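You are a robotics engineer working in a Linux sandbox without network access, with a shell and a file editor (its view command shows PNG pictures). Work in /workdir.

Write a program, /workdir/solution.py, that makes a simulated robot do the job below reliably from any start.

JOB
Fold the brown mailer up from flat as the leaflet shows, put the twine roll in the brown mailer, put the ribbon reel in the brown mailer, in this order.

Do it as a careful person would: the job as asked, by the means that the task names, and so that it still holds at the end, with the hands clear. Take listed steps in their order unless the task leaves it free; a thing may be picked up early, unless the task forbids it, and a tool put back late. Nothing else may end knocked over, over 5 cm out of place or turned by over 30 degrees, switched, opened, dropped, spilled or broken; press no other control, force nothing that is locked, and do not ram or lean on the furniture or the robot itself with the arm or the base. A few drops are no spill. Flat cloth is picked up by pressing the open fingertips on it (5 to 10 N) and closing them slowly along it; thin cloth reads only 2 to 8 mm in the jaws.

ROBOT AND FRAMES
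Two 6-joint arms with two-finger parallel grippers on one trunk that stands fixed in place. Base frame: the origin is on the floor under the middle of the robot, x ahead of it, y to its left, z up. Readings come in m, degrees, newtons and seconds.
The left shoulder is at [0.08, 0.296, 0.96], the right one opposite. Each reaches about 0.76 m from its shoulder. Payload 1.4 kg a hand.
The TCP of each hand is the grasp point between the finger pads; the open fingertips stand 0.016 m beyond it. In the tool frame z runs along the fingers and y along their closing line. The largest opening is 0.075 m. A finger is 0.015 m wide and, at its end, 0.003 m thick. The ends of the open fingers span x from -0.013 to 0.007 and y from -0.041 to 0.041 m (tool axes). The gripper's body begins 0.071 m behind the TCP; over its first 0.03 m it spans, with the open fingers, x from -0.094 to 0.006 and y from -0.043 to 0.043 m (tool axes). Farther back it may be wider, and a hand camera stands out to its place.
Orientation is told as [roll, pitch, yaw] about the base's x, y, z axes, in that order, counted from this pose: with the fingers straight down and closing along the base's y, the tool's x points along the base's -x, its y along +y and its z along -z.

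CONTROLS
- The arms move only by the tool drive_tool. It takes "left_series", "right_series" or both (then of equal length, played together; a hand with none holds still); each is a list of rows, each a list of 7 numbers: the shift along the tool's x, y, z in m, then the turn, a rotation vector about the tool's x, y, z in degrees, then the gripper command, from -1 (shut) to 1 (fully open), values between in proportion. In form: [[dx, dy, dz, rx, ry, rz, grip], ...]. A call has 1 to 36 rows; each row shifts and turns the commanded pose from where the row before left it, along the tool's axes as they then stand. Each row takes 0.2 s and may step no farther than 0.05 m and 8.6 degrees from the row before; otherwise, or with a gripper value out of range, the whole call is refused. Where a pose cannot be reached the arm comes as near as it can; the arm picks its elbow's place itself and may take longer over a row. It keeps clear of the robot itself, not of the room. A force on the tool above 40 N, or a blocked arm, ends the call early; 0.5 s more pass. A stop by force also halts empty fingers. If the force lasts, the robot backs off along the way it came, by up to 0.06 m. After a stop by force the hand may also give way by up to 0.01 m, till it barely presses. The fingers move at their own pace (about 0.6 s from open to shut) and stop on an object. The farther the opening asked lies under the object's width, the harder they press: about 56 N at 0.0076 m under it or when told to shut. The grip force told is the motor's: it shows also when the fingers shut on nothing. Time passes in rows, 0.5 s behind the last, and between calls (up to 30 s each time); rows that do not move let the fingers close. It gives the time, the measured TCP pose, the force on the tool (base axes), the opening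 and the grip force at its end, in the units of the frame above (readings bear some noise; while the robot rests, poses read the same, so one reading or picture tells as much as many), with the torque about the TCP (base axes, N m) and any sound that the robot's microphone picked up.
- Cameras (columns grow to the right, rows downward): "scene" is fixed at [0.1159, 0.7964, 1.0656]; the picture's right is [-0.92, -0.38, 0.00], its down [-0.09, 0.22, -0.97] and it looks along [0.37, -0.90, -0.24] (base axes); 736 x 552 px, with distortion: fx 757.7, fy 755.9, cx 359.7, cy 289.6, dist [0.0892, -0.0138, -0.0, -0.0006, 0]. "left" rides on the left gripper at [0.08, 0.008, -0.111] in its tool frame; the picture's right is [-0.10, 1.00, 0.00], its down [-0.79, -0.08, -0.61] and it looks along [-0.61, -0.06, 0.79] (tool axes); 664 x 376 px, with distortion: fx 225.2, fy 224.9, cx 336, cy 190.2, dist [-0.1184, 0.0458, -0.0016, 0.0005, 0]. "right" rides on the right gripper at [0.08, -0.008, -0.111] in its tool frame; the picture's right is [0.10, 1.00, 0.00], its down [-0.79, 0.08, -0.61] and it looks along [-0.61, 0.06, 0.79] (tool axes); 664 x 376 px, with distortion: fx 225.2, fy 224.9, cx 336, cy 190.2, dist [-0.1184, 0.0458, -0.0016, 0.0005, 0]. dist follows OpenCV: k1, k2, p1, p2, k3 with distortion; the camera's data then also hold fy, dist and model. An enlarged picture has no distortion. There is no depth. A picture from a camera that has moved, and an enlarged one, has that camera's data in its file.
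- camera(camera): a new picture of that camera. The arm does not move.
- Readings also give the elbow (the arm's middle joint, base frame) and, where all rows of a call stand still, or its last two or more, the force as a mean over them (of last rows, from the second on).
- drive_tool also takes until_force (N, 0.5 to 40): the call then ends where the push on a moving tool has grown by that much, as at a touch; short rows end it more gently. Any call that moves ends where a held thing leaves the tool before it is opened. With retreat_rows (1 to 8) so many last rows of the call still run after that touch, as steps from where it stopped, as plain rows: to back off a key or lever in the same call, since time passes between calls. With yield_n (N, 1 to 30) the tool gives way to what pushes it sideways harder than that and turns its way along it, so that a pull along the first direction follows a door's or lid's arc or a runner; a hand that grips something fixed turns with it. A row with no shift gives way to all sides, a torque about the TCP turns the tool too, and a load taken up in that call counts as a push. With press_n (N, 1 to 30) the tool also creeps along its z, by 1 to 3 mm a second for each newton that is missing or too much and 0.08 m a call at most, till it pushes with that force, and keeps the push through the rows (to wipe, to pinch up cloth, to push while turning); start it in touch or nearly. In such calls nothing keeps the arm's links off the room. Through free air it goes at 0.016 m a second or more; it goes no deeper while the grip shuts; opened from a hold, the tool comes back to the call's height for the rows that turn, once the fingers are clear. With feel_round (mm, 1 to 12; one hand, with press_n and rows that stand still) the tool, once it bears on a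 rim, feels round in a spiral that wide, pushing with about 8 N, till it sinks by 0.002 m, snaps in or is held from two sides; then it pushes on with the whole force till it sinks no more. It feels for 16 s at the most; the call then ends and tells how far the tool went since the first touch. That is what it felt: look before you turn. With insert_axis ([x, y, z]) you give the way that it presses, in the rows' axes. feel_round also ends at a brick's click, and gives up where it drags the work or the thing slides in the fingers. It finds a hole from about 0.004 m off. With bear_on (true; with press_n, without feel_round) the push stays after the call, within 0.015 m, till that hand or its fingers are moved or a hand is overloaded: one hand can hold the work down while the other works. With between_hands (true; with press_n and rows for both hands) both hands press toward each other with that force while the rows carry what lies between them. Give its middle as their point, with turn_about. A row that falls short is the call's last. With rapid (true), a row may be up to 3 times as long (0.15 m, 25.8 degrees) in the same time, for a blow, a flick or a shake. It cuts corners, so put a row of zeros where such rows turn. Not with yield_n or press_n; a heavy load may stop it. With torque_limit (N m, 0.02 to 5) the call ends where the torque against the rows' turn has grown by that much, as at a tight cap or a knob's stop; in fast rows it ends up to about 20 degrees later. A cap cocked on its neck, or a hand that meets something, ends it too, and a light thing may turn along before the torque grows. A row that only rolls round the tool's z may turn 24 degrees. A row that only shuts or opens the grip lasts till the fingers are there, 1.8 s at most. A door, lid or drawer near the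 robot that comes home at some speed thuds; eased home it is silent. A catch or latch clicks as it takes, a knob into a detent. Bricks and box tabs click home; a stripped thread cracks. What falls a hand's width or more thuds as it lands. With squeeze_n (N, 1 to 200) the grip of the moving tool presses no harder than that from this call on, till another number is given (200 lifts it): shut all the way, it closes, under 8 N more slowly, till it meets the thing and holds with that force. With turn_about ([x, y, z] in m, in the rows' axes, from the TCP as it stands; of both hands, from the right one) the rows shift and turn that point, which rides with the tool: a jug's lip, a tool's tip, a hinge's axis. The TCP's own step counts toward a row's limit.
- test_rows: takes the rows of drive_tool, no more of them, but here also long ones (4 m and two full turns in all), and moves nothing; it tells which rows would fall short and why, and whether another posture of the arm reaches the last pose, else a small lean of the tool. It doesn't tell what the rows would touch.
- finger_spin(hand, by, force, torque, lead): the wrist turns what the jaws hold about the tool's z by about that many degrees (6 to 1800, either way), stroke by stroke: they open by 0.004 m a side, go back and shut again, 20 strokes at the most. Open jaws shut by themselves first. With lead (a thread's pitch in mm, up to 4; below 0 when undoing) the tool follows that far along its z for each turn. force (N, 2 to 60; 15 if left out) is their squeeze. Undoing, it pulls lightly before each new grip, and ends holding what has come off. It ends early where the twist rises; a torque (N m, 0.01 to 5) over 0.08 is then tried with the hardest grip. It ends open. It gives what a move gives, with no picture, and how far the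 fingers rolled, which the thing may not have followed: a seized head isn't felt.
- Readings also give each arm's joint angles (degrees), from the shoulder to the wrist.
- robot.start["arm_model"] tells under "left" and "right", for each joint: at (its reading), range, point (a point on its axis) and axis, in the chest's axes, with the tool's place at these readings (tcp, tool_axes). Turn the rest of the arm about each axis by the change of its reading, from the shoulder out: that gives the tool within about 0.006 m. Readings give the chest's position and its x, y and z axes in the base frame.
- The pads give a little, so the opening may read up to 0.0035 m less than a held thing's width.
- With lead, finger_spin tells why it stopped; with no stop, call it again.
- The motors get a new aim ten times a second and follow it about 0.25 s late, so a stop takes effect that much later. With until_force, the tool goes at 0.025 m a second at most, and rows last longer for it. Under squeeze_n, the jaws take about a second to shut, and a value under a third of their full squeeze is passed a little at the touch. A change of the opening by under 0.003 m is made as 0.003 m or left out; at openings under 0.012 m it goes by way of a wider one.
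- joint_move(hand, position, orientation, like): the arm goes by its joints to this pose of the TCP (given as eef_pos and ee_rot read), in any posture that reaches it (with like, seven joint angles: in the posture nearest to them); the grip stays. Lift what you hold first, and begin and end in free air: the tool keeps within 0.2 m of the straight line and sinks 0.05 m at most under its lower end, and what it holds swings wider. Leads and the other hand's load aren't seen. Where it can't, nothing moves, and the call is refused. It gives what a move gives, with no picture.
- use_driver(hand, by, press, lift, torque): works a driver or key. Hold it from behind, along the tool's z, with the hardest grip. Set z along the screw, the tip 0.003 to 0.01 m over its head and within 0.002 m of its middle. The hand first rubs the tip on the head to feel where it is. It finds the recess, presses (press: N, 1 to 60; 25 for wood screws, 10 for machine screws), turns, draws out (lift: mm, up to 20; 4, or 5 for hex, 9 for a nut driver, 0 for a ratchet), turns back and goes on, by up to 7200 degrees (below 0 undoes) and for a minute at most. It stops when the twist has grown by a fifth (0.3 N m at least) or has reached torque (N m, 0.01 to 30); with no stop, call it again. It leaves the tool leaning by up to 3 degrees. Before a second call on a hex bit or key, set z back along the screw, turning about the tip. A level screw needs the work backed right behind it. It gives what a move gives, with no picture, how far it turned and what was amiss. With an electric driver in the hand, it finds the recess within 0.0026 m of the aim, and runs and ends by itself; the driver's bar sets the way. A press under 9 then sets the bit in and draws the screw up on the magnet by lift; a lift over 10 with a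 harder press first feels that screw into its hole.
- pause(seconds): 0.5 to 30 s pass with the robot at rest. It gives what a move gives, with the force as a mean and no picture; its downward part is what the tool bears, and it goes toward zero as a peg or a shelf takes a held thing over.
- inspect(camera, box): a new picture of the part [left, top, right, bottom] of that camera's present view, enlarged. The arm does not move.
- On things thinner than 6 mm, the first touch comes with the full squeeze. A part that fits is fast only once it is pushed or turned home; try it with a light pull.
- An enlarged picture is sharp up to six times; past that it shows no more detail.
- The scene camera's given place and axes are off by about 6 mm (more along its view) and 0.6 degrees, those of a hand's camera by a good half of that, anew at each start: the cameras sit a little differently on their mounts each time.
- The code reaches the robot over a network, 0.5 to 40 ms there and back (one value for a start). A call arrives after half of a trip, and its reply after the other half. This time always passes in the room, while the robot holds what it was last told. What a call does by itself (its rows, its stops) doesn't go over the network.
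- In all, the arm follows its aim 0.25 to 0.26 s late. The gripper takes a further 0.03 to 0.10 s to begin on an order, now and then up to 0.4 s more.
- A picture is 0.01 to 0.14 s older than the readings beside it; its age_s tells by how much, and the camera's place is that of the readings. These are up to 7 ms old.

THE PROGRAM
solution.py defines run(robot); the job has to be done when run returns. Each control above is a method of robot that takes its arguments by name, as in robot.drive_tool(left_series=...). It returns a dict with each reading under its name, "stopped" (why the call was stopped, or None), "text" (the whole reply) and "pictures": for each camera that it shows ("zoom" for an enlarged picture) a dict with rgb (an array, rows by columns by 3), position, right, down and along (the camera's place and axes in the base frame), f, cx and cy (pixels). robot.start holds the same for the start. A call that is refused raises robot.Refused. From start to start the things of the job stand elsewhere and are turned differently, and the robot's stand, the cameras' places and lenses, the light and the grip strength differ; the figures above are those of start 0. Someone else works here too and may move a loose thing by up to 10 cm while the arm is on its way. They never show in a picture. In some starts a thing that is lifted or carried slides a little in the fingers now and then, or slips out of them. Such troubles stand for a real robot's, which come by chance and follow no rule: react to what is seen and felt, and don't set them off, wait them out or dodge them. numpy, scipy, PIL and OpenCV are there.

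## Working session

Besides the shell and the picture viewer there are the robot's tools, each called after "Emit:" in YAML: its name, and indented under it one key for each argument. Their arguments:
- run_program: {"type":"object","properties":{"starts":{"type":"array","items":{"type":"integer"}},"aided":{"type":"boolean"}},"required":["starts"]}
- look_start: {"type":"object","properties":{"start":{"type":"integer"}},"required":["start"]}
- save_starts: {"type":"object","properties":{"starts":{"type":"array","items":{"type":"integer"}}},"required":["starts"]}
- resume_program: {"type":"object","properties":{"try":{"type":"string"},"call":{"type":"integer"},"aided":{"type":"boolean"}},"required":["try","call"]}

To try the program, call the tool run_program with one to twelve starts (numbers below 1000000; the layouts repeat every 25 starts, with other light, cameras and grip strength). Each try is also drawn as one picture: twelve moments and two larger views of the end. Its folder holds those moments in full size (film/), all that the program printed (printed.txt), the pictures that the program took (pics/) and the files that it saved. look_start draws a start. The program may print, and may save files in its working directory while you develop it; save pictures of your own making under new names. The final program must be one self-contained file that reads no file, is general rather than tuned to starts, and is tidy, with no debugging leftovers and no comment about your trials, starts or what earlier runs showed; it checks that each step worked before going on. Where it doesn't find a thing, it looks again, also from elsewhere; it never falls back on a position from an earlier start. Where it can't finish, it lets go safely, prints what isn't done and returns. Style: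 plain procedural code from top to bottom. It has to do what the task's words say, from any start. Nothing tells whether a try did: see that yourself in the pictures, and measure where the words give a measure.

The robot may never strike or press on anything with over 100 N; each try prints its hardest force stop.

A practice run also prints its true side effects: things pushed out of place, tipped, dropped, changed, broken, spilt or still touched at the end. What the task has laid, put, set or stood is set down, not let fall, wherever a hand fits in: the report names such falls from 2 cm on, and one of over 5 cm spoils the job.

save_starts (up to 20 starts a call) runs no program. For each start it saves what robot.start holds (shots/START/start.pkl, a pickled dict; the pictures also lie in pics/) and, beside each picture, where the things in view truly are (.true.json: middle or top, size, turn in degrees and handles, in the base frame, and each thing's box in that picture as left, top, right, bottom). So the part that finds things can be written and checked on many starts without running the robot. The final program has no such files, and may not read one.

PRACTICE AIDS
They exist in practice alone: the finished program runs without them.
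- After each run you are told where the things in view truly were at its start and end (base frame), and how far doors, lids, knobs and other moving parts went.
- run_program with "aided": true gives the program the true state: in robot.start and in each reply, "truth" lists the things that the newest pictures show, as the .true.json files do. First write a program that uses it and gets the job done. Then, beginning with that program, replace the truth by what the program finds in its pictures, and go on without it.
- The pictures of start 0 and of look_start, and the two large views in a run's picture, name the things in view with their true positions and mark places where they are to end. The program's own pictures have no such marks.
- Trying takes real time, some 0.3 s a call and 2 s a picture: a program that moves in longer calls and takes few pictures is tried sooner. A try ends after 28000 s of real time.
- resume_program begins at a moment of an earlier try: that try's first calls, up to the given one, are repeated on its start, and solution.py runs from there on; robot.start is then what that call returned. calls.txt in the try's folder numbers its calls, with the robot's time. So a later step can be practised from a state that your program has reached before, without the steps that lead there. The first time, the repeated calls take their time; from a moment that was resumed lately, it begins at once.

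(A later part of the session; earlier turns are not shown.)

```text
truly, parts that move: brown mailer left front ear turns from 90 (shut) to 0 (open) degrees: -0 at the start, -27.9 to 151.2 on the way, 89.4 at the end; brown mailer right inner wall turns from 90 (shut) to 0 (open) degrees: -0 at the start, -0 to 109.8 on the way, 86 at the end; brown mailer right wall top turns from 90 (shut) to 0 (open) degrees: -0 at the start, -0 to 98.9 on the way, 93.2 at the end; brown mailer right back ear turns from 90 (shut) to 0 (open) degrees: 0 at the start, 0 to 146.6 on the way, 89.4 at the end; brown mailer front wall turns from 90 (shut) to 0 (open) degrees: 0 at the start, 0 to 146.2 on the way, 89.5 at the end; brown mailer right outer wall turns from 90 (shut) to 0 (open) degrees: -0 at the start, -0.2 to 90.5 on the way, 89.5 at the end; brown mailer left outer wall turns from 90 (shut) to 0 (open) degrees: -0 at the start, -0.3 to 90.5 on the way, 89.5 at the end; brown mailer right lid wing turns from 90 (shut) to 0 (open) degrees: 0 at the start, -1.6 to 0.4 on the way, -1.2 at the end
The mailer is folded, with the twine roll and the ribbon reel in it.

start 413: the program ran to its end; ended at 1147 s after 758 calls; force stops 0; side effects: none; picture: runs/074_start413/film.png
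truly, at the start (base frame, m): brown mailer middle [0.419, 0.014, 0.741], turned -22.0 degrees; twine roll middle [0.48, 0.331, 0.759], turned 38.0 degrees; brown mailer inside top [0.42, 0.017, 0.743], turned -22.0 degrees; ribbon reel middle [0.32, -0.25, 0.75], turned -41.0 degrees; brown mailer front wall middle [0.389, -0.058, 0.741], turned to 0.0 degrees (shut 90.0, open 0.0); brown mailer left front ear middle [0.29, -0.017, 0.741], turned to -0.0 degrees (shut 90.0, open 0.0); wooden tray middle [0.465, 0.595, 0.754], turned -90.0 degrees; brown mailer left outer wall middle [0.312, 0.057, 0.741], turned to -0.0 degrees (shut 90.0, open 0.0); brown mailer right front ear middle [0.489, -0.098, 0.741], turned to -0.0 degrees (shut 90.0, open 0.0); brown mailer left wall top middle [0.285, 0.069, 0.741], turned to -0.0 degrees (shut 90.0, open 0.0); brown mailer left inner wall middle [0.258, 0.08, 0.741], turned to -0.0 degrees (shut 90.0, open 0.0); brown mailer right outer wall middle [0.525, -0.03, 0.741], turned to -0.0 degrees (shut 90.0, open 0.0); brown mailer back wall middle [0.448, 0.086, 0.741], turned to -0.0 degrees (shut 90.0, open 0.0); brown mailer left back ear middle [0.348, 0.125, 0.741], turned to 0.0 degrees (shut 90.0, open 0.0); brown mailer right wall top middle [0.553, -0.041, 0.741], turned to -0.0 degrees (shut 90.0, open 0.0); brown mailer right inner wall middle [0.58, -0.052, 0.741], turned to -0.0 degrees (shut 90.0, open 0.0)
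truly, at the end (base frame, m): brown mailer middle [0.443, 0.033, 0.742], turned -105.0 degrees; twine roll middle [0.459, 0.062, 0.762], turned 23.0 degrees; brown mailer inside top [0.446, 0.032, 0.743], turned -105.0 degrees; ribbon reel middle [0.431, 0.007, 0.753], turned -54.0 degrees; brown mailer left wall top middle [0.465, 0.115, 0.794], turned to 95.0 degrees (shut 90.0, open 0.0); brown mailer left front ear middle [0.436, 0.123, 0.767], turned to 89.4 degrees (shut 90.0, open 0.0); brown mailer left lid wing middle [0.519, 0.112, 0.845], turned to 0.3 degrees (shut 90.0, open 0.0); brown mailer right lid wing middle [0.47, -0.074, 0.845], turned to -1.3 degrees (shut 90.0, open 0.0); brown mailer left outer wall middle [0.466, 0.118, 0.768], turned to 89.5 degrees (shut 90.0, open 0.0); brown mailer left inner wall middle [0.464, 0.111, 0.768], turned to 84.2 degrees (shut 90.0, open 0.0); brown mailer right wall top middle [0.421, -0.05, 0.794], turned to 93.7 degrees (shut 90.0, open 0.0); brown mailer left back ear middle [0.493, 0.107, 0.767], turned to 89.4 degrees (shut 90.0, open 0.0); brown mailer right outer wall middle [0.42, -0.053, 0.768], turned to 89.5 degrees (shut 90.0, open 0.0); brown mailer tuck flap middle [0.491, 0.02, 0.917], turned to 12.9 degrees (shut 90.0, open 0.0); brown mailer front wall middle [0.393, 0.046, 0.768], turned to 89.4 degrees (shut 90.0, open 0.0); brown mailer right inner wall middle [0.422, -0.046, 0.768], turned to 85.5 degrees (shut 90.0, open 0.0)
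truly, parts that move: brown mailer front wall turns from 90 (shut) to 0 (open) degrees: 0 at the start, 0 to 145.9 on the way, 89.4 at the end; brown mailer left front ear turns from 90 (shut) to 0 (open) degrees: -0 at the start, -26.9 to 151.9 on the way, 89.4 at the end; brown mailer left outer wall turns from 90 (shut) to 0 (open) degrees: -0 at the start, -0.3 to 90.4 on the way, 89.5 at the end; brown mailer right front ear turns from 90 (shut) to 0 (open) degrees: -0 at the start, -26.9 to 155.6 on the way, 89.4 at the end; brown mailer left wall top turns from 90 (shut) to 0 (open) degrees: -0 at the start, -0.1 to 98.7 on the way, 95 at the end; brown mailer left inner wall turns from 90 (shut) to 0 (open) degrees: -0 at the start, -0.2 to 110.3 on the way, 84.2 at the end; brown mailer right outer wall turns from 90 (shut) to 0 (open) degrees: -0 at the start, -0.3 to 90.5 on the way, 89.5 at the end; brown mailer back wall turns from 90 (shut) to 0 (open) degrees: -0 at the start, -0.1 to 129.4 on the way, 89.3 at the end
The mailer is folded, with the twine roll and the ribbon reel in it.

start 415: the program ran to its end; ended at 1077 s after 715 calls; force stops 0; side effects: none; picture: runs/074_start415/film.png
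truly, at the start (base frame, m): brown mailer middle [0.435, -0.091, 0.741], turned -114.0 degrees; twine roll middle [0.579, 0.197, 0.759], turned -14.0 degrees; brown mailer inside top [0.438, -0.093, 0.743], turned -114.0 degrees; ribbon reel middle [0.467, -0.339, 0.75], turned 168.0 degrees; wooden tray middle [0.465, 0.495, 0.754], turned -90.0 degrees; brown mailer right inner wall middle [0.363, -0.249, 0.741], turned to -0.0 degrees (shut 90.0, open 0.0); brown mailer right wall top middle [0.375, -0.223, 0.741], turned to -0.0 degrees (shut 90.0, open 0.0); brown mailer right outer wall middle [0.387, -0.196, 0.741], turned to -0.0 degrees (shut 90.0, open 0.0); brown mailer right front ear middle [0.32, -0.157, 0.741], turned to -0.0 degrees (shut 90.0, open 0.0)
truly, at the end (base frame, m): brown mailer middle [0.439, -0.016, 0.741], turned -96.0 degrees; twine roll middle [0.447, 0.021, 0.762], turned -19.0 degrees; brown mailer inside top [0.443, -0.016, 0.743], turned -96.0 degrees; ribbon reel middle [0.429, -0.04, 0.753], turned 164.0 degrees; brown mailer right lid wing middle [0.485, -0.117, 0.845], turned to -0.3 degrees (shut 90.0, open 0.0); brown mailer right wall top middle [0.431, -0.101, 0.794], turned to 93.3 degrees (shut 90.0, open 0.0); wooden tray middle [0.465, 0.495, 0.754], turned -90.0 degrees; brown mailer right outer wall middle [0.43, -0.104, 0.768], turned to 89.5 degrees (shut 90.0, open 0.0); brown mailer right inner wall middle [0.431, -0.097, 0.768], turned to 85.9 degrees (shut 90.0, open 0.0); brown mailer left lid wing middle [0.504, 0.074, 0.845], turned to 0.5 degrees (shut 90.0, open 0.0); brown mailer left wall top middle [0.447, 0.069, 0.794], turned to 94.8 degrees (shut 90.0, open 0.0); brown mailer left outer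 wall middle [0.448, 0.072, 0.768], turned to 89.5 degrees (shut 90.0, open 0.0); brown mailer left inner wall middle [0.447, 0.065, 0.768], turned to 84.4 degrees (shut 90.0, open 0.0); brown mailer tuck flap middle [0.494, -0.021, 0.917], turned to 13.6 degrees (shut 90.0, open 0.0); brown mailer lid middle [0.494, -0.021, 0.844], turned to -4.2 degrees (shut 90.0, open 0.0); brown mailer front wall middle [0.388, -0.011, 0.768], turned to 89.6 degrees (shut 90.0, open 0.0)
truly, parts that move: brown mailer right inner wall turns from 90 (shut) to 0 (open) degrees: -0 at the start, -0 to 110.1 on the way, 85.9 at the end; brown mailer right wall top turns from 90 (shut) to 0 (open) degrees: -0 at the start, -0.1 to 98.3 on the way, 93.3 at the end; brown mailer right outer wall turns from 90 (shut) to 0 (open) degrees: -0 at the start, -0.2 to 90.4 on the way, 89.5 at the end; brown mailer right front ear turns from 90 (shut) to 0 (open) degrees: -0 at the start, -26.9 to 155.2 on the way, 89.4 at the end; brown mailer left front ear turns from 90 (shut) to 0 (open) degrees: -0 at the start, -26.9 to 150.5 on the way, 89.4 at the end; brown mailer left inner wall turns from 90 (shut) to 0 (open) degrees: -0 at the start, -0.2 to 110.6 on the way, 84.4 at the end; brown mailer left wall top turns from 90 (shut) to 0 (open) degrees: -0 at the start, -0.1 to 98.8 on the way, 94.8 at the end; brown mailer left outer wall turns from 90 (shut) to 0 (open) degrees: -0 at the start, -0.2 to 90 on the way, 89.5 at the end
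The mailer is folded, with the twine roll and the ribbon reel in it.

start 417: the program ran to its end; ended at 1173 s after 766 calls; force stops 0; side effects: none; picture: runs/074_start417/film.png
truly, at the start (base frame, m): brown mailer middle [0.495, 0.081, 0.741], turned -3.0 degrees; twine roll middle [0.436, 0.431, 0.759], turned -49.0 degrees; brown mailer inside top [0.495, 0.085, 0.743], turned -3.0 degrees; ribbon reel middle [0.555, -0.203, 0.75], turned 149.0 degrees; brown mailer left inner wall middle [0.322, 0.091, 0.741], turned to -0.0 degrees (shut 90.0, open 0.0); brown mailer left back ear middle [0.392, 0.164, 0.741], turned to 0.0 degrees (shut 90.0, open 0.0); brown mailer left wall top middle [0.35, 0.09, 0.741], turned to -0.0 degrees (shut 90.0, open 0.0); brown mailer left outer wall middle [0.38, 0.088, 0.741], turned to -0.0 degrees (shut 90.0, open 0.0); brown mailer left lid wing middle [0.408, 0.242, 0.741], turned to 0.0 degrees (shut 90.0, open 0.0); brown mailer left front ear middle [0.384, 0.011, 0.741], turned to -0.0 degrees (shut 90.0, open 0.0); brown mailer back wall middle [0.5, 0.159, 0.741], turned to -0.0 degrees (shut 90.0, open 0.0); brown mailer lid middle [0.504, 0.235, 0.741], turned to -0.0 degrees (shut 90.0, open 0.0); brown mailer tuck flap middle [0.508, 0.308, 0.741], turned to -0.0 degrees (shut 90.0, open 0.0); brown mailer front wall middle [0.491, 0.004, 0.741], turned to 0.0 degrees (shut 90.0, open 0.0); brown mailer right lid wing middle [0.6, 0.23, 0.741], turned to 0.0 degrees (shut 90.0, open 0.0); brown mailer right back ear middle [0.607, 0.151, 0.741], turned to 0.0 degrees (shut 90.0, open 0.0)
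truly, at the end (base frame, m): brown mailer middle [0.451, 0.033, 0.742], turned -90.0 degrees; twine roll middle [0.459, 0.069, 0.762], turned -46.0 degrees; brown mailer inside top [0.455, 0.033, 0.743], turned -90.0 degrees; ribbon reel middle [0.442, 0.008, 0.753], turned 149.0 degrees; brown mailer left lid wing middle [0.502, 0.13, 0.845], turned to 0.3 degrees (shut 90.0, open 0.0); brown mailer left wall top middle [0.451, 0.119, 0.794], turned to 95.0 degrees (shut 90.0, open 0.0); brown mailer left outer wall middle [0.451, 0.122, 0.768], turned to 89.5 degrees (shut 90.0, open 0.0); brown mailer left inner wall middle [0.451, 0.115, 0.768], turned to 84.2 degrees (shut 90.0, open 0.0); brown mailer right lid wing middle [0.503, -0.063, 0.845], turned to -0.6 degrees (shut 90.0, open 0.0); brown mailer tuck flap middle [0.496, 0.034, 0.916], turned to 17.0 degrees (shut 90.0, open 0.0); brown mailer right wall top middle [0.451, -0.052, 0.794], turned to 93.8 degrees (shut 90.0, open 0.0); brown mailer right outer wall middle [0.451, -0.055, 0.768], turned to 89.5 degrees (shut 90.0, open 0.0); brown mailer right inner wall middle [0.451, -0.048, 0.768], turned to 85.4 degrees (shut 90.0, open 0.0); brown mailer lid middle [0.503, 0.034, 0.844], turned to -0.0 degrees (shut 90.0, open 0.0); brown mailer front wall middle [0.399, 0.033, 0.768], turned to 89.4 degrees (shut 90.0, open 0.0); brown mailer right back ear middle [0.48, -0.052, 0.767], turned to 89.4 degrees (shut 90.0, open 0.0)
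truly, parts that move: brown mailer left inner wall turns from 90 (shut) to 0 (open) degrees: -0 at the start, -0.2 to 110.8 on the way, 84.2 at the end; brown mailer left back ear turns from 90 (shut) to 0 (open) degrees: 0 at the start, 0 to 143 on the way, 89.4 at the end; brown mailer left wall top turns from 90 (shut) to 0 (open) degrees: -0 at the start, -0.1 to 99.2 on the way, 95 at the end; brown mailer left outer wall turns from 90 (shut) to 0 (open) degrees: -0 at the start, -0.2 to 90.5 on the way, 89.5 at the end; brown mailer left lid wing turns from 90 (shut) to 0 (open) degrees: 0 at the start, 0 to 0.5 on the way, 0.3 at the end; brown mailer left front ear turns from 90 (shut) to 0 (open) degrees: -0 at the start, -24.4 to 155.5 on the way, 89.4 at the end; brown mailer back wall turns from 90 (shut) to 0 (open) degrees: -0 at the start, -0.1 to 128.2 on the way, 89.8 at the end; brown mailer lid turns from 90 (shut) to 0 (open) degrees: -0 at the start, -11.8 to 11.4 on the way, -0 at the end
The mailer is folded, with the twine roll and the ribbon reel in it.

start 419: the program ran to its end; ended at 1155 s after 748 calls; force stops 1, the hardest at 40 N; side effects: none; picture: runs/074_start419/film.png
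truly, at the start (base frame, m): brown mailer middle [0.387, 0.114, 0.741], turned 49.0 degrees; twine roll middle [0.401, 0.378, 0.759], turned 59.0 degrees; brown mailer inside top [0.384, 0.116, 0.743], turned 49.0 degrees; ribbon reel middle [0.398, -0.122, 0.75], turned -21.0 degrees; brown mailer left inner wall middle [0.273, -0.017, 0.741], turned to -0.0 degrees (shut 90.0, open 0.0); brown mailer left wall top middle [0.292, 0.005, 0.741], turned to -0.0 degrees (shut 90.0, open 0.0); brown mailer left outer wall middle [0.311, 0.027, 0.741], turned to -0.0 degrees (shut 90.0, open 0.0); brown mailer left back ear middle [0.259, 0.083, 0.741], turned to 0.0 degrees (shut 90.0, open 0.0); brown mailer left front ear middle [0.374, -0.017, 0.741], turned to -0.0 degrees (shut 90.0, open 0.0); brown mailer left lid wing middle [0.207, 0.143, 0.741], turned to 0.0 degrees (shut 90.0, open 0.0); brown mailer back wall middle [0.328, 0.165, 0.741], turned to -0.0 degrees (shut 90.0, open 0.0); brown mailer front wall middle [0.445, 0.063, 0.741], turned to 0.0 degrees (shut 90.0, open 0.0); wooden tray middle [0.465, 0.595, 0.754], turned -90.0 degrees; brown mailer lid middle [0.271, 0.215, 0.741], turned to -0.0 degrees (shut 90.0, open 0.0); brown mailer tuck flap middle [0.216, 0.263, 0.741], turned to -0.0 degrees (shut 90.0, open 0.0); brown mailer right outer wall middle [0.463, 0.2, 0.741], turned to -0.0 degrees (shut 90.0, open 0.0)
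truly, at the end (base frame, m): brown mailer middle [0.456, 0.006, 0.741], turned -95.0 degrees; twine roll middle [0.466, 0.042, 0.762], turned 54.0 degrees; brown mailer inside top [0.46, 0.006, 0.743], turned -95.0 degrees; ribbon reel middle [0.447, -0.016, 0.753], turned -29.0 degrees; brown mailer right lid wing middle [0.502, -0.094, 0.845], turned to -1.3 degrees (shut 90.0, open 0.0); brown mailer left lid wing middle [0.518, 0.097, 0.845], turned to 0.3 degrees (shut 90.0, open 0.0); brown mailer right wall top middle [0.449, -0.079, 0.794], turned to 93.1 degrees (shut 90.0, open 0.0); brown mailer left wall top middle [0.464, 0.091, 0.794], turned to 94.1 degrees (shut 90.0, open 0.0); brown mailer right outer wall middle [0.449, -0.082, 0.768], turned to 89.5 degrees (shut 90.0, open 0.0); brown mailer left outer wall middle [0.464, 0.094, 0.768], turned to 89.5 degrees (shut 90.0, open 0.0); brown mailer right inner wall middle [0.449, -0.075, 0.768], turned to 86.1 degrees (shut 90.0, open 0.0); brown mailer left inner wall middle [0.463, 0.087, 0.768], turned to 85.1 degrees (shut 90.0, open 0.0); brown mailer left back ear middle [0.493, 0.088, 0.767], turned to 89.4 degrees (shut 90.0, open 0.0); wooden tray middle [0.465, 0.595, 0.754], turned -90.0 degrees; brown mailer tuck flap middle [0.505, 0.002, 0.916], turned to 16.2 degrees (shut 90.0, open 0.0); brown mailer front wall middle [0.405, 0.011, 0.768], turned to 89.5 degrees (shut 90.0, open 0.0)
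truly, parts that move: brown mailer left inner wall turns from 90 (shut) to 0 (open) degrees: -0 at the start, -0 to 111.7 on the way, 85.1 at the end; brown mailer left wall top turns from 90 (shut) to 0 (open) degrees: -0 at the start, -0.4 to 98.7 on the way, 94.1 at the end; brown mailer left outer wall turns from 90 (shut) to 0 (open) degrees: -0 at the start, -0.3 to 90.5 on the way, 89.5 at the end; brown mailer left back ear turns from 90 (shut) to 0 (open) degrees: 0 at the start, 0 to 150.5 on the way, 89.4 at the end; brown mailer left front ear turns from 90 (shut) to 0 (open) degrees: -0 at the start, -26.2 to 157.1 on the way, 89.4 at the end; brown mailer left lid wing turns from 90 (shut) to 0 (open) degrees: 0 at the start, 0 to 0.6 on the way, 0.3 at the end; brown mailer back wall turns from 90 (shut) to 0 (open) degrees: -0 at the start, -0.1 to 127.3 on the way, 89.5 at the end; brown mailer front wall turns from 90 (shut) to 0 (open) degrees: 0 at the start, 0 to 145.6 on the way, 89.5 at the end
The mailer is folded, with the twine roll and the ribbon reel in it.

start 421: the program ran to its end; ended at 1166 s after 773 calls; force stops 0; side effects: none; picture: runs/074_start421/film.png
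truly, at the start (base frame, m): brown mailer middle [0.521, -0.139, 0.741], turned 114.0 degrees; twine roll middle [0.442, 0.263, 0.759], turned -50.0 degrees; brown mailer inside top [0.517, -0.141, 0.743], turned 114.0 degrees; ribbon reel middle [0.344, -0.349, 0.75], turned 116.0 degrees; brown mailer tuck flap middle [0.313, -0.231, 0.741], turned to -0.0 degrees (shut 90.0, open 0.0); brown mailer lid middle [0.379, -0.202, 0.741], turned to -0.0 degrees (shut 90.0, open 0.0); brown mailer right lid wing middle [0.34, -0.114, 0.741], turned to 0.0 degrees (shut 90.0, open 0.0); brown mailer back wall middle [0.449, -0.171, 0.741], turned to -0.0 degrees (shut 90.0, open 0.0); brown mailer left lid wing middle [0.417, -0.29, 0.741], turned to 0.0 degrees (shut 90.0, open 0.0); wooden tray middle [0.465, 0.495, 0.754], turned -90.0 degrees; brown mailer right back ear middle [0.408, -0.072, 0.741], turned to 0.0 degrees (shut 90.0, open 0.0); brown mailer left back ear middle [0.494, -0.268, 0.741], turned to 0.0 degrees (shut 90.0, open 0.0); brown mailer right outer wall middle [0.475, -0.034, 0.741], turned to -0.0 degrees (shut 90.0, open 0.0); brown mailer left outer wall middle [0.567, -0.245, 0.741], turned to -0.0 degrees (shut 90.0, open 0.0); brown mailer right wall top middle [0.463, -0.007, 0.741], turned to -0.0 degrees (shut 90.0, open 0.0); brown mailer right inner wall middle [0.451, 0.02, 0.741], turned to -0.0 degrees (shut 90.0, open 0.0)
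truly, at the end (base frame, m): brown mailer middle [0.442, -0.004, 0.741], turned -94.0 degrees; twine roll middle [0.452, 0.033, 0.762], turned -55.0 degrees; brown mailer inside top [0.446, -0.004, 0.743], turned -94.0 degrees; ribbon reel middle [0.433, -0.029, 0.753], turned 113.0 degrees; brown mailer right lid wing middle [0.488, -0.103, 0.845], turned to 0.2 degrees (shut 90.0, open 0.0); wooden tray middle [0.465, 0.495, 0.754], turned -90.0 degrees; brown mailer right wall top middle [0.436, -0.089, 0.794], turned to 93.1 degrees (shut 90.0, open 0.0); brown mailer left lid wing middle [0.501, 0.089, 0.845], turned to -0.0 degrees (shut 90.0, open 0.0); brown mailer left wall top middle [0.447, 0.081, 0.794], turned to 95.0 degrees (shut 90.0, open 0.0); brown mailer right outer wall middle [0.436, -0.092, 0.768], turned to 89.5 degrees (shut 90.0, open 0.0); brown mailer right inner wall middle [0.437, -0.085, 0.768], turned to 86.1 degrees (shut 90.0, open 0.0); brown mailer left outer wall middle [0.447, 0.084, 0.768], turned to 89.5 degrees (shut 90.0, open 0.0); brown mailer left inner wall middle [0.447, 0.077, 0.768], turned to 84.2 degrees (shut 90.0, open 0.0); brown mailer tuck flap middle [0.489, -0.007, 0.916], turned to 17.1 degrees (shut 90.0, open 0.0); brown mailer lid middle [0.495, -0.007, 0.844], turned to -0.1 degrees (shut 90.0, open 0.0); brown mailer front wall middle [0.39, -0.001, 0.768], turned to 89.3 degrees (shut 90.0, open 0.0)
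truly, parts that move: brown mailer tuck flap turns from 90 (shut) to 0 (open) degrees: -0 at the start, -0 to 41.3 on the way, 17.1 at the end; brown mailer lid turns from 90 (shut) to 0 (open) degrees: -0 at the start, -10.1 to 11.9 on the way, -0.1 at the end; brown mailer right lid wing turns from 90 (shut) to 0 (open) degrees: 0 at the start, 0 to 0.5 on the way, 0.2 at the end; brown mailer back wall turns from 90 (shut) to 0 (open) degrees: -0 at the start, -0.1 to 127.6 on the way, 89.3 at the end; brown mailer left lid wing turns from 90 (shut) to 0 (open) degrees: 0 at the start, 0 to 0.4 on the way, -0 at the end; brown mailer right back ear turns from 90 (shut) to 0 (open) degrees: 0 at the start, 0 to 145.9 on the way, 89.4 at the end; brown mailer left back ear turns from 90 (shut) to 0 (open) degrees: 0 at the start, 0 to 142.2 on the way, 89.4 at the end; brown mailer right outer wall turns from 90 (shut) to 0 (open) degrees: -0 at the start, -0.2 to 90.4 on the way, 89.5 at the end
The mailer is folded, with the twine roll and the ribbon reel in it.

start 423: the program ran to its end; ended at 1108 s after 730 calls; force stops 1, the hardest at 40 N; side effects: none; picture: runs/074_start423/film.png
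truly, at the start (base frame, m): brown mailer middle [0.423, -0.119, 0.741], turned 13.0 degrees; twine roll middle [0.405, 0.261, 0.759], turned 16.0 degrees; brown mailer inside top [0.422, -0.115, 0.743], turned 13.0 degrees; ribbon reel middle [0.296, -0.317, 0.75], turned -56.0 degrees; brown mailer left front ear middle [0.335, -0.217, 0.741], turned to -0.0 degrees (shut 90.0, open 0.0); brown mailer left lid wing middle [0.295, 0.012, 0.741], turned to 0.0 degrees (shut 90.0, open 0.0); brown mailer left wall top middle [0.281, -0.15, 0.741], turned to -0.0 degrees (shut 90.0, open 0.0); brown mailer left inner wall middle [0.253, -0.156, 0.741], turned to -0.0 degrees (shut 90.0, open 0.0); brown mailer left outer wall middle [0.31, -0.144, 0.741], turned to -0.0 degrees (shut 90.0, open 0.0); brown mailer tuck flap middle [0.373, 0.103, 0.741], turned to -0.0 degrees (shut 90.0, open 0.0); brown mailer lid middle [0.389, 0.032, 0.741], turned to -0.0 degrees (shut 90.0, open 0.0); brown mailer left back ear middle [0.301, -0.067, 0.741], turned to 0.0 degrees (shut 90.0, open 0.0); brown mailer front wall middle [0.44, -0.194, 0.741], turned to 0.0 degrees (shut 90.0, open 0.0); brown mailer back wall middle [0.406, -0.042, 0.741], turned to -0.0 degrees (shut 90.0, open 0.0); brown mailer right lid wing middle [0.483, 0.054, 0.741], turned to 0.0 degrees (shut 90.0, open 0.0); brown mailer right front ear middle [0.544, -0.17, 0.741], turned to -0.0 degrees (shut 90.0, open 0.0)
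truly, at the end (base frame, m): brown mailer middle [0.441, -0.033, 0.742], turned -98.0 degrees; twine roll middle [0.453, 0.004, 0.762], turned 10.0 degrees; brown mailer inside top [0.445, -0.033, 0.743], turned -98.0 degrees; ribbon reel middle [0.43, -0.057, 0.753], turned -59.0 degrees; brown mailer right lid wing middle [0.481, -0.136, 0.845], turned to -1.2 degrees (shut 90.0, open 0.0); wooden tray middle [0.415, 0.495, 0.754], turned -90.0 degrees; brown mailer right wall top middle [0.429, -0.117, 0.794], turned to 93.3 degrees (shut 90.0, open 0.0); brown mailer right outer wall middle [0.429, -0.121, 0.768], turned to 89.5 degrees (shut 90.0, open 0.0); brown mailer right inner wall middle [0.43, -0.114, 0.768], turned to 85.9 degrees (shut 90.0, open 0.0); brown mailer tuck flap middle [0.49, -0.04, 0.916], turned to 16.2 degrees (shut 90.0, open 0.0); brown mailer left lid wing middle [0.507, 0.055, 0.845], turned to 0.2 degrees (shut 90.0, open 0.0); brown mailer left wall top middle [0.453, 0.051, 0.794], turned to 95.0 degrees (shut 90.0, open 0.0); brown mailer lid middle [0.494, -0.04, 0.844], turned to -1.0 degrees (shut 90.0, open 0.0); brown mailer left outer wall middle [0.454, 0.055, 0.768], turned to 89.5 degrees (shut 90.0, open 0.0); brown mailer left inner wall middle [0.453, 0.048, 0.768], turned to 84.2 degrees (shut 90.0, open 0.0); brown mailer front wall middle [0.39, -0.026, 0.768], turned to 89.5 degrees (shut 90.0, open 0.0)
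truly, parts that move: brown mailer left front ear turns from 90 (shut) to 0 (open) degrees: -0 at the start, -27.9 to 156.7 on the way, 89.4 at the end; brown mailer left lid wing turns from 90 (shut) to 0 (open) degrees: 0 at the start, 0 to 0.4 on the way, 0.2 at the end; brown mailer left wall top turns from 90 (shut) to 0 (open) degrees: -0 at the start, -0.6 to 98.9 on the way, 95 at the end; brown mailer left inner wall turns from 90 (shut) to 0 (open) degrees: -0 at the start, -0.3 to 111.2 on the way, 84.2 at the end; brown mailer left outer wall turns from 90 (shut) to 0 (open) degrees: -0 at the start, -0.3 to 90.3 on the way, 89.5 at the end; brown mailer tuck flap turns from 90 (shut) to 0 (open) degrees: -0 at the start, -0 to 22.7 on the way, 16.2 at the end; brown mailer lid turns from 90 (shut) to 0 (open) degrees: -0 at the start, -11 to 11.8 on the way, -1 at the end; brown mailer left back ear turns from 90 (shut) to 0 (open) degrees: 0 at the start, 0 to 141.8 on the way, 89.4 at the end
The mailer is folded, with the twine roll and the ribbon reel in it.
```

View /workdir/runs/074_start419/film.png

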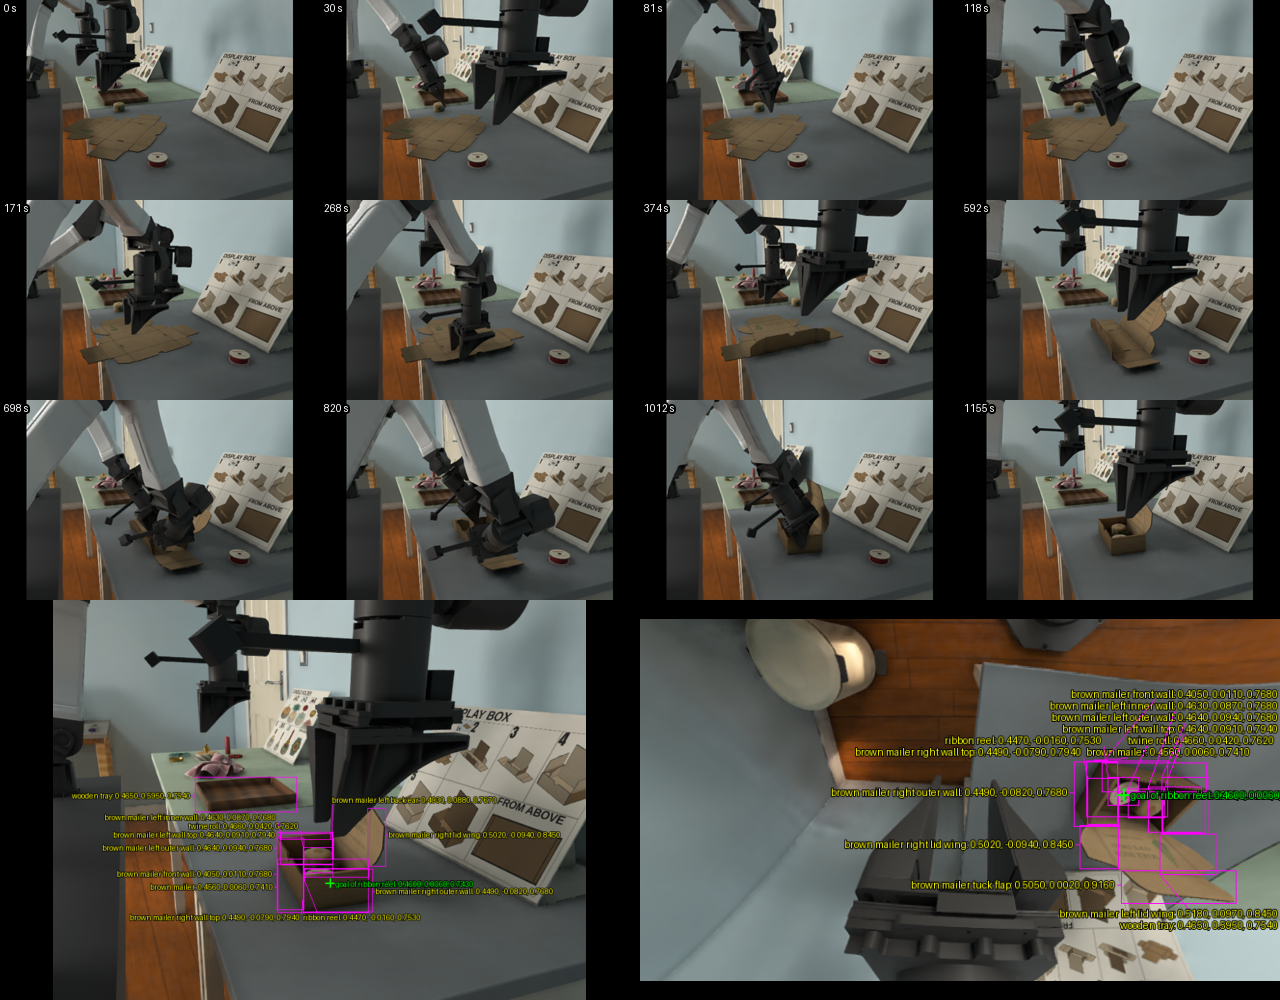

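View /workdir/runs/074_start413/film.png

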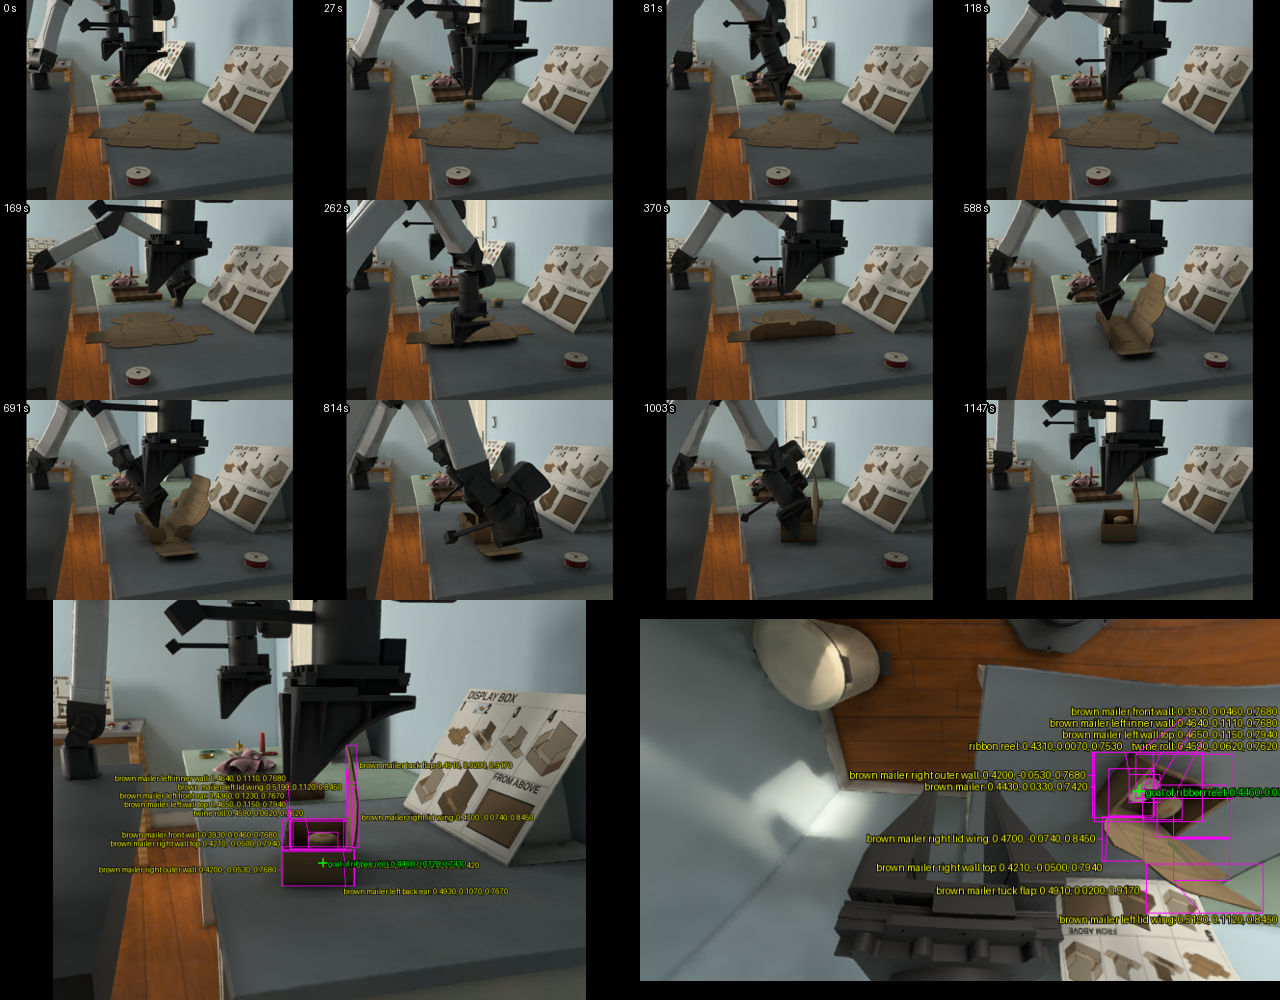

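```bash
cd /workdir && cat runs/074_*/printed.txt | sort | uniq -c && md5sum solution.py
```

```text
     12 The mailer is folded, with the twine roll and the ribbon reel in it.
4e77f97465118bbc2aacafd8099ba406  solution.py
```

Emit:
run_program:
  starts: [402,404,406,408,410,412,414,416,418,420,422,424]
  aided: false

```text
start 402: the program ran to its end; ended at 1118 s after 733 calls; force stops 0; side effects: none; picture: runs/075_start402/film.png
truly, at the start (base frame, m): brown mailer middle [0.472, -0.096, 0.741], turned -18.0 degrees; twine roll middle [0.355, 0.208, 0.759], turned -156.0 degrees; brown mailer inside top [0.473, -0.092, 0.743], turned -18.0 degrees; ribbon reel middle [0.337, -0.369, 0.75], turned -27.0 degrees; brown mailer left inner wall middle [0.307, -0.042, 0.741], turned to -0.0 degrees (shut 90.0, open 0.0); brown mailer left wall top middle [0.334, -0.051, 0.741], turned to -0.0 degrees (shut 90.0, open 0.0); brown mailer left back ear middle [0.394, 0.01, 0.741], turned to 0.0 degrees (shut 90.0, open 0.0); brown mailer left outer wall middle [0.363, -0.06, 0.741], turned to -0.0 degrees (shut 90.0, open 0.0); brown mailer front wall middle [0.448, -0.17, 0.741], turned to 0.0 degrees (shut 90.0, open 0.0); brown mailer left front ear middle [0.346, -0.136, 0.741], turned to -0.0 degrees (shut 90.0, open 0.0); brown mailer left lid wing middle [0.429, 0.081, 0.741], turned to 0.0 degrees (shut 90.0, open 0.0); brown mailer right front ear middle [0.55, -0.202, 0.741], turned to -0.0 degrees (shut 90.0, open 0.0); brown mailer back wall middle [0.496, -0.022, 0.741], turned to -0.0 degrees (shut 90.0, open 0.0); brown mailer lid middle [0.52, 0.051, 0.741], turned to -0.0 degrees (shut 90.0, open 0.0); brown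 mailer right outer wall middle [0.581, -0.132, 0.741], turned to -0.0 degrees (shut 90.0, open 0.0); brown mailer right wall top middle [0.61, -0.141, 0.741], turned to -0.0 degrees (shut 90.0, open 0.0)
truly, at the end (base frame, m): brown mailer middle [0.445, -0.013, 0.741], turned -94.0 degrees; twine roll middle [0.457, 0.025, 0.762], turned -160.0 degrees; brown mailer inside top [0.449, -0.014, 0.743], turned -94.0 degrees; ribbon reel middle [0.438, -0.04, 0.753], turned -31.0 degrees; wooden tray middle [0.415, 0.445, 0.754], turned -90.0 degrees; brown mailer right lid wing middle [0.492, -0.113, 0.845], turned to -1.2 degrees (shut 90.0, open 0.0); brown mailer right wall top middle [0.439, -0.098, 0.794], turned to 93.7 degrees (shut 90.0, open 0.0); brown mailer right outer wall middle [0.439, -0.102, 0.768], turned to 89.5 degrees (shut 90.0, open 0.0); brown mailer right inner wall middle [0.439, -0.094, 0.768], turned to 85.5 degrees (shut 90.0, open 0.0); brown mailer left lid wing middle [0.505, 0.079, 0.845], turned to 0.2 degrees (shut 90.0, open 0.0); brown mailer left wall top middle [0.451, 0.072, 0.794], turned to 94.9 degrees (shut 90.0, open 0.0); brown mailer right back ear middle [0.468, -0.1, 0.767], turned to 89.4 degrees (shut 90.0, open 0.0); brown mailer left outer wall middle [0.451, 0.075, 0.768], turned to 89.5 degrees (shut 90.0, open 0.0); brown mailer left inner wall middle [0.451, 0.068, 0.768], turned to 84.3 degrees (shut 90.0, open 0.0); brown mailer tuck flap middle [0.493, -0.017, 0.916], turned to 16.9 degrees (shut 90.0, open 0.0); brown mailer lid middle [0.498, -0.017, 0.844], turned to -0.7 degrees (shut 90.0, open 0.0)
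truly, parts that move: brown mailer left inner wall turns from 90 (shut) to 0 (open) degrees: -0 at the start, -0 to 110.9 on the way, 84.3 at the end; brown mailer left wall top turns from 90 (shut) to 0 (open) degrees: -0 at the start, -0 to 98.5 on the way, 94.9 at the end; brown mailer left back ear turns from 90 (shut) to 0 (open) degrees: 0 at the start, 0 to 140.1 on the way, 89.4 at the end; brown mailer left outer wall turns from 90 (shut) to 0 (open) degrees: -0 at the start, -0.3 to 90.5 on the way, 89.5 at the end; brown mailer front wall turns from 90 (shut) to 0 (open) degrees: 0 at the start, 0 to 144.1 on the way, 89.3 at the end; brown mailer left front ear turns from 90 (shut) to 0 (open) degrees: -0 at the start, -22.1 to 155.6 on the way, 89.4 at the end; brown mailer left lid wing turns from 90 (shut) to 0 (open) degrees: 0 at the start, 0 to 0.4 on the way, 0.2 at the end; brown mailer right front ear turns from 90 (shut) to 0 (open) degrees: -0 at the start, -22.1 to 151.4 on the way, 89.4 at the end
The mailer is folded, with the twine roll and the ribbon reel in it.

start 404: the program ran to its end; ended at 1138 s after 755 calls; force stops 0; side effects: none; picture: runs/075_start404/film.png
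truly, at the start (base frame, m): brown mailer middle [0.484, 0.028, 0.741], turned -81.0 degrees; twine roll middle [0.654, 0.236, 0.759], turned -110.0 degrees; brown mailer inside top [0.488, 0.028, 0.743], turned -81.0 degrees; ribbon reel middle [0.539, -0.25, 0.75], turned 77.0 degrees; wooden tray middle [0.565, 0.545, 0.754], turned -90.0 degrees; brown mailer left inner wall middle [0.458, 0.199, 0.741], turned to -0.0 degrees (shut 90.0, open 0.0); brown mailer left wall top middle [0.462, 0.171, 0.741], turned to -0.0 degrees (shut 90.0, open 0.0)
truly, at the end (base frame, m): brown mailer middle [0.467, 0.004, 0.741], turned -95.0 degrees; twine roll middle [0.478, 0.041, 0.762], turned -112.0 degrees; brown mailer inside top [0.471, 0.004, 0.743], turned -95.0 degrees; ribbon reel middle [0.456, -0.019, 0.753], turned 75.0 degrees; brown mailer right lid wing middle [0.511, -0.096, 0.845], turned to -0.8 degrees (shut 90.0, open 0.0); brown mailer right wall top middle [0.459, -0.081, 0.794], turned to 93.4 degrees (shut 90.0, open 0.0); brown mailer left wall top middle [0.475, 0.089, 0.794], turned to 94.9 degrees (shut 90.0, open 0.0); brown mailer left lid wing middle [0.528, 0.095, 0.845], turned to 0.3 degrees (shut 90.0, open 0.0); brown mailer right outer wall middle [0.459, -0.084, 0.768], turned to 89.5 degrees (shut 90.0, open 0.0); brown mailer left outer wall middle [0.475, 0.092, 0.768], turned to 89.5 degrees (shut 90.0, open 0.0); brown mailer right inner wall middle [0.46, -0.077, 0.768], turned to 85.8 degrees (shut 90.0, open 0.0); brown mailer left inner wall middle [0.475, 0.085, 0.768], turned to 84.3 degrees (shut 90.0, open 0.0); brown mailer tuck flap middle [0.515, 0.0, 0.916], turned to 14.9 degrees (shut 90.0, open 0.0); brown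 mailer front wall middle [0.416, 0.009, 0.768], turned to 89.5 degrees (shut 90.0, open 0.0); wooden tray middle [0.565, 0.545, 0.754], turned -90.0 degrees; brown mailer lid middle [0.519, -0.001, 0.844], turned to -1.1 degrees (shut 90.0, open 0.0)
truly, parts that move: brown mailer left inner wall turns from 90 (shut) to 0 (open) degrees: -0 at the start, -0.6 to 109.9 on the way, 84.3 at the end; brown mailer left wall top turns from 90 (shut) to 0 (open) degrees: -0 at the start, -0 to 99.1 on the way, 94.9 at the end; brown mailer left front ear turns from 90 (shut) to 0 (open) degrees: -0 at the start, -31.6 to 157.9 on the way, 89.4 at the end; brown mailer left outer wall turns from 90 (shut) to 0 (open) degrees: -0 at the start, -0.3 to 90.4 on the way, 89.5 at the end; brown mailer left back ear turns from 90 (shut) to 0 (open) degrees: 0 at the start, 0 to 144.7 on the way, 89.4 at the end; brown mailer front wall turns from 90 (shut) to 0 (open) degrees: 0 at the start, 0 to 147.6 on the way, 89.5 at the end; brown mailer left lid wing turns from 90 (shut) to 0 (open) degrees: 0 at the start, 0 to 0.5 on the way, 0.3 at the end; brown mailer back wall turns from 90 (shut) to 0 (open) degrees: -0 at the start, -0.1 to 127.7 on the way, 90 at the end
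The mailer is folded, with the twine roll and the ribbon reel in it.

start 406: the program ran to its end; ended at 1142 s after 739 calls; force stops 0; side effects: none; picture: runs/075_start406/film.png
truly, at the start (base frame, m): brown mailer middle [0.438, -0.144, 0.741], turned -55.0 degrees; twine roll middle [0.459, 0.229, 0.759], turned 170.0 degrees; brown mailer inside top [0.442, -0.142, 0.743], turned -55.0 degrees; ribbon reel middle [0.491, -0.386, 0.75], turned 157.0 degrees; brown mailer front wall middle [0.375, -0.189, 0.741], turned to 0.0 degrees (shut 90.0, open 0.0); wooden tray middle [0.515, 0.445, 0.754], turned -90.0 degrees; brown mailer right front ear middle [0.438, -0.276, 0.741], turned to -0.0 degrees (shut 90.0, open 0.0); brown mailer left front ear middle [0.314, -0.101, 0.741], turned to -0.0 degrees (shut 90.0, open 0.0); brown mailer right outer wall middle [0.505, -0.238, 0.741], turned to -0.0 degrees (shut 90.0, open 0.0); brown mailer left outer wall middle [0.372, -0.05, 0.741], turned to -0.0 degrees (shut 90.0, open 0.0); brown mailer right wall top middle [0.522, -0.262, 0.741], turned to -0.0 degrees (shut 90.0, open 0.0); brown mailer left wall top middle [0.355, -0.026, 0.741], turned to -0.0 degrees (shut 90.0, open 0.0); brown mailer right inner wall middle [0.539, -0.286, 0.741], turned to -0.0 degrees (shut 90.0, open 0.0); brown mailer back wall middle [0.502, -0.099, 0.741], turned to -0.0 degrees (shut 90.0, open 0.0); brown mailer left inner wall middle [0.338, -0.002, 0.741], turned to -0.0 degrees (shut 90.0, open 0.0); brown mailer right back ear middle [0.563, -0.187, 0.741], turned to 0.0 degrees (shut 90.0, open 0.0)
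truly, at the end (base frame, m): brown mailer middle [0.462, -0.013, 0.741], turned -93.0 degrees; twine roll middle [0.471, 0.023, 0.762], turned 166.0 degrees; brown mailer inside top [0.466, -0.013, 0.743], turned -93.0 degrees; ribbon reel middle [0.453, -0.037, 0.753], turned 153.0 degrees; brown mailer right lid wing middle [0.51, -0.112, 0.845], turned to -0.1 degrees (shut 90.0, open 0.0); wooden tray middle [0.515, 0.445, 0.754], turned -90.0 degrees; brown mailer right wall top middle [0.458, -0.098, 0.794], turned to 93.6 degrees (shut 90.0, open 0.0); brown mailer right outer wall middle [0.458, -0.101, 0.768], turned to 89.5 degrees (shut 90.0, open 0.0); brown mailer right inner wall middle [0.458, -0.094, 0.768], turned to 85.7 degrees (shut 90.0, open 0.0); brown mailer left lid wing middle [0.519, 0.08, 0.845], turned to 0.2 degrees (shut 90.0, open 0.0); brown mailer left wall top middle [0.466, 0.072, 0.794], turned to 94.9 degrees (shut 90.0, open 0.0); brown mailer left outer wall middle [0.466, 0.075, 0.768], turned to 89.5 degrees (shut 90.0, open 0.0); brown mailer left inner wall middle [0.466, 0.068, 0.768], turned to 84.4 degrees (shut 90.0, open 0.0); brown mailer tuck flap middle [0.509, -0.015, 0.916], turned to 16.8 degrees (shut 90.0, open 0.0); brown mailer left back ear middle [0.495, 0.071, 0.767], turned to 89.4 degrees (shut 90.0, open 0.0); brown mailer lid middle [0.514, -0.015, 0.844], turned to -0.2 degrees (shut 90.0, open 0.0)
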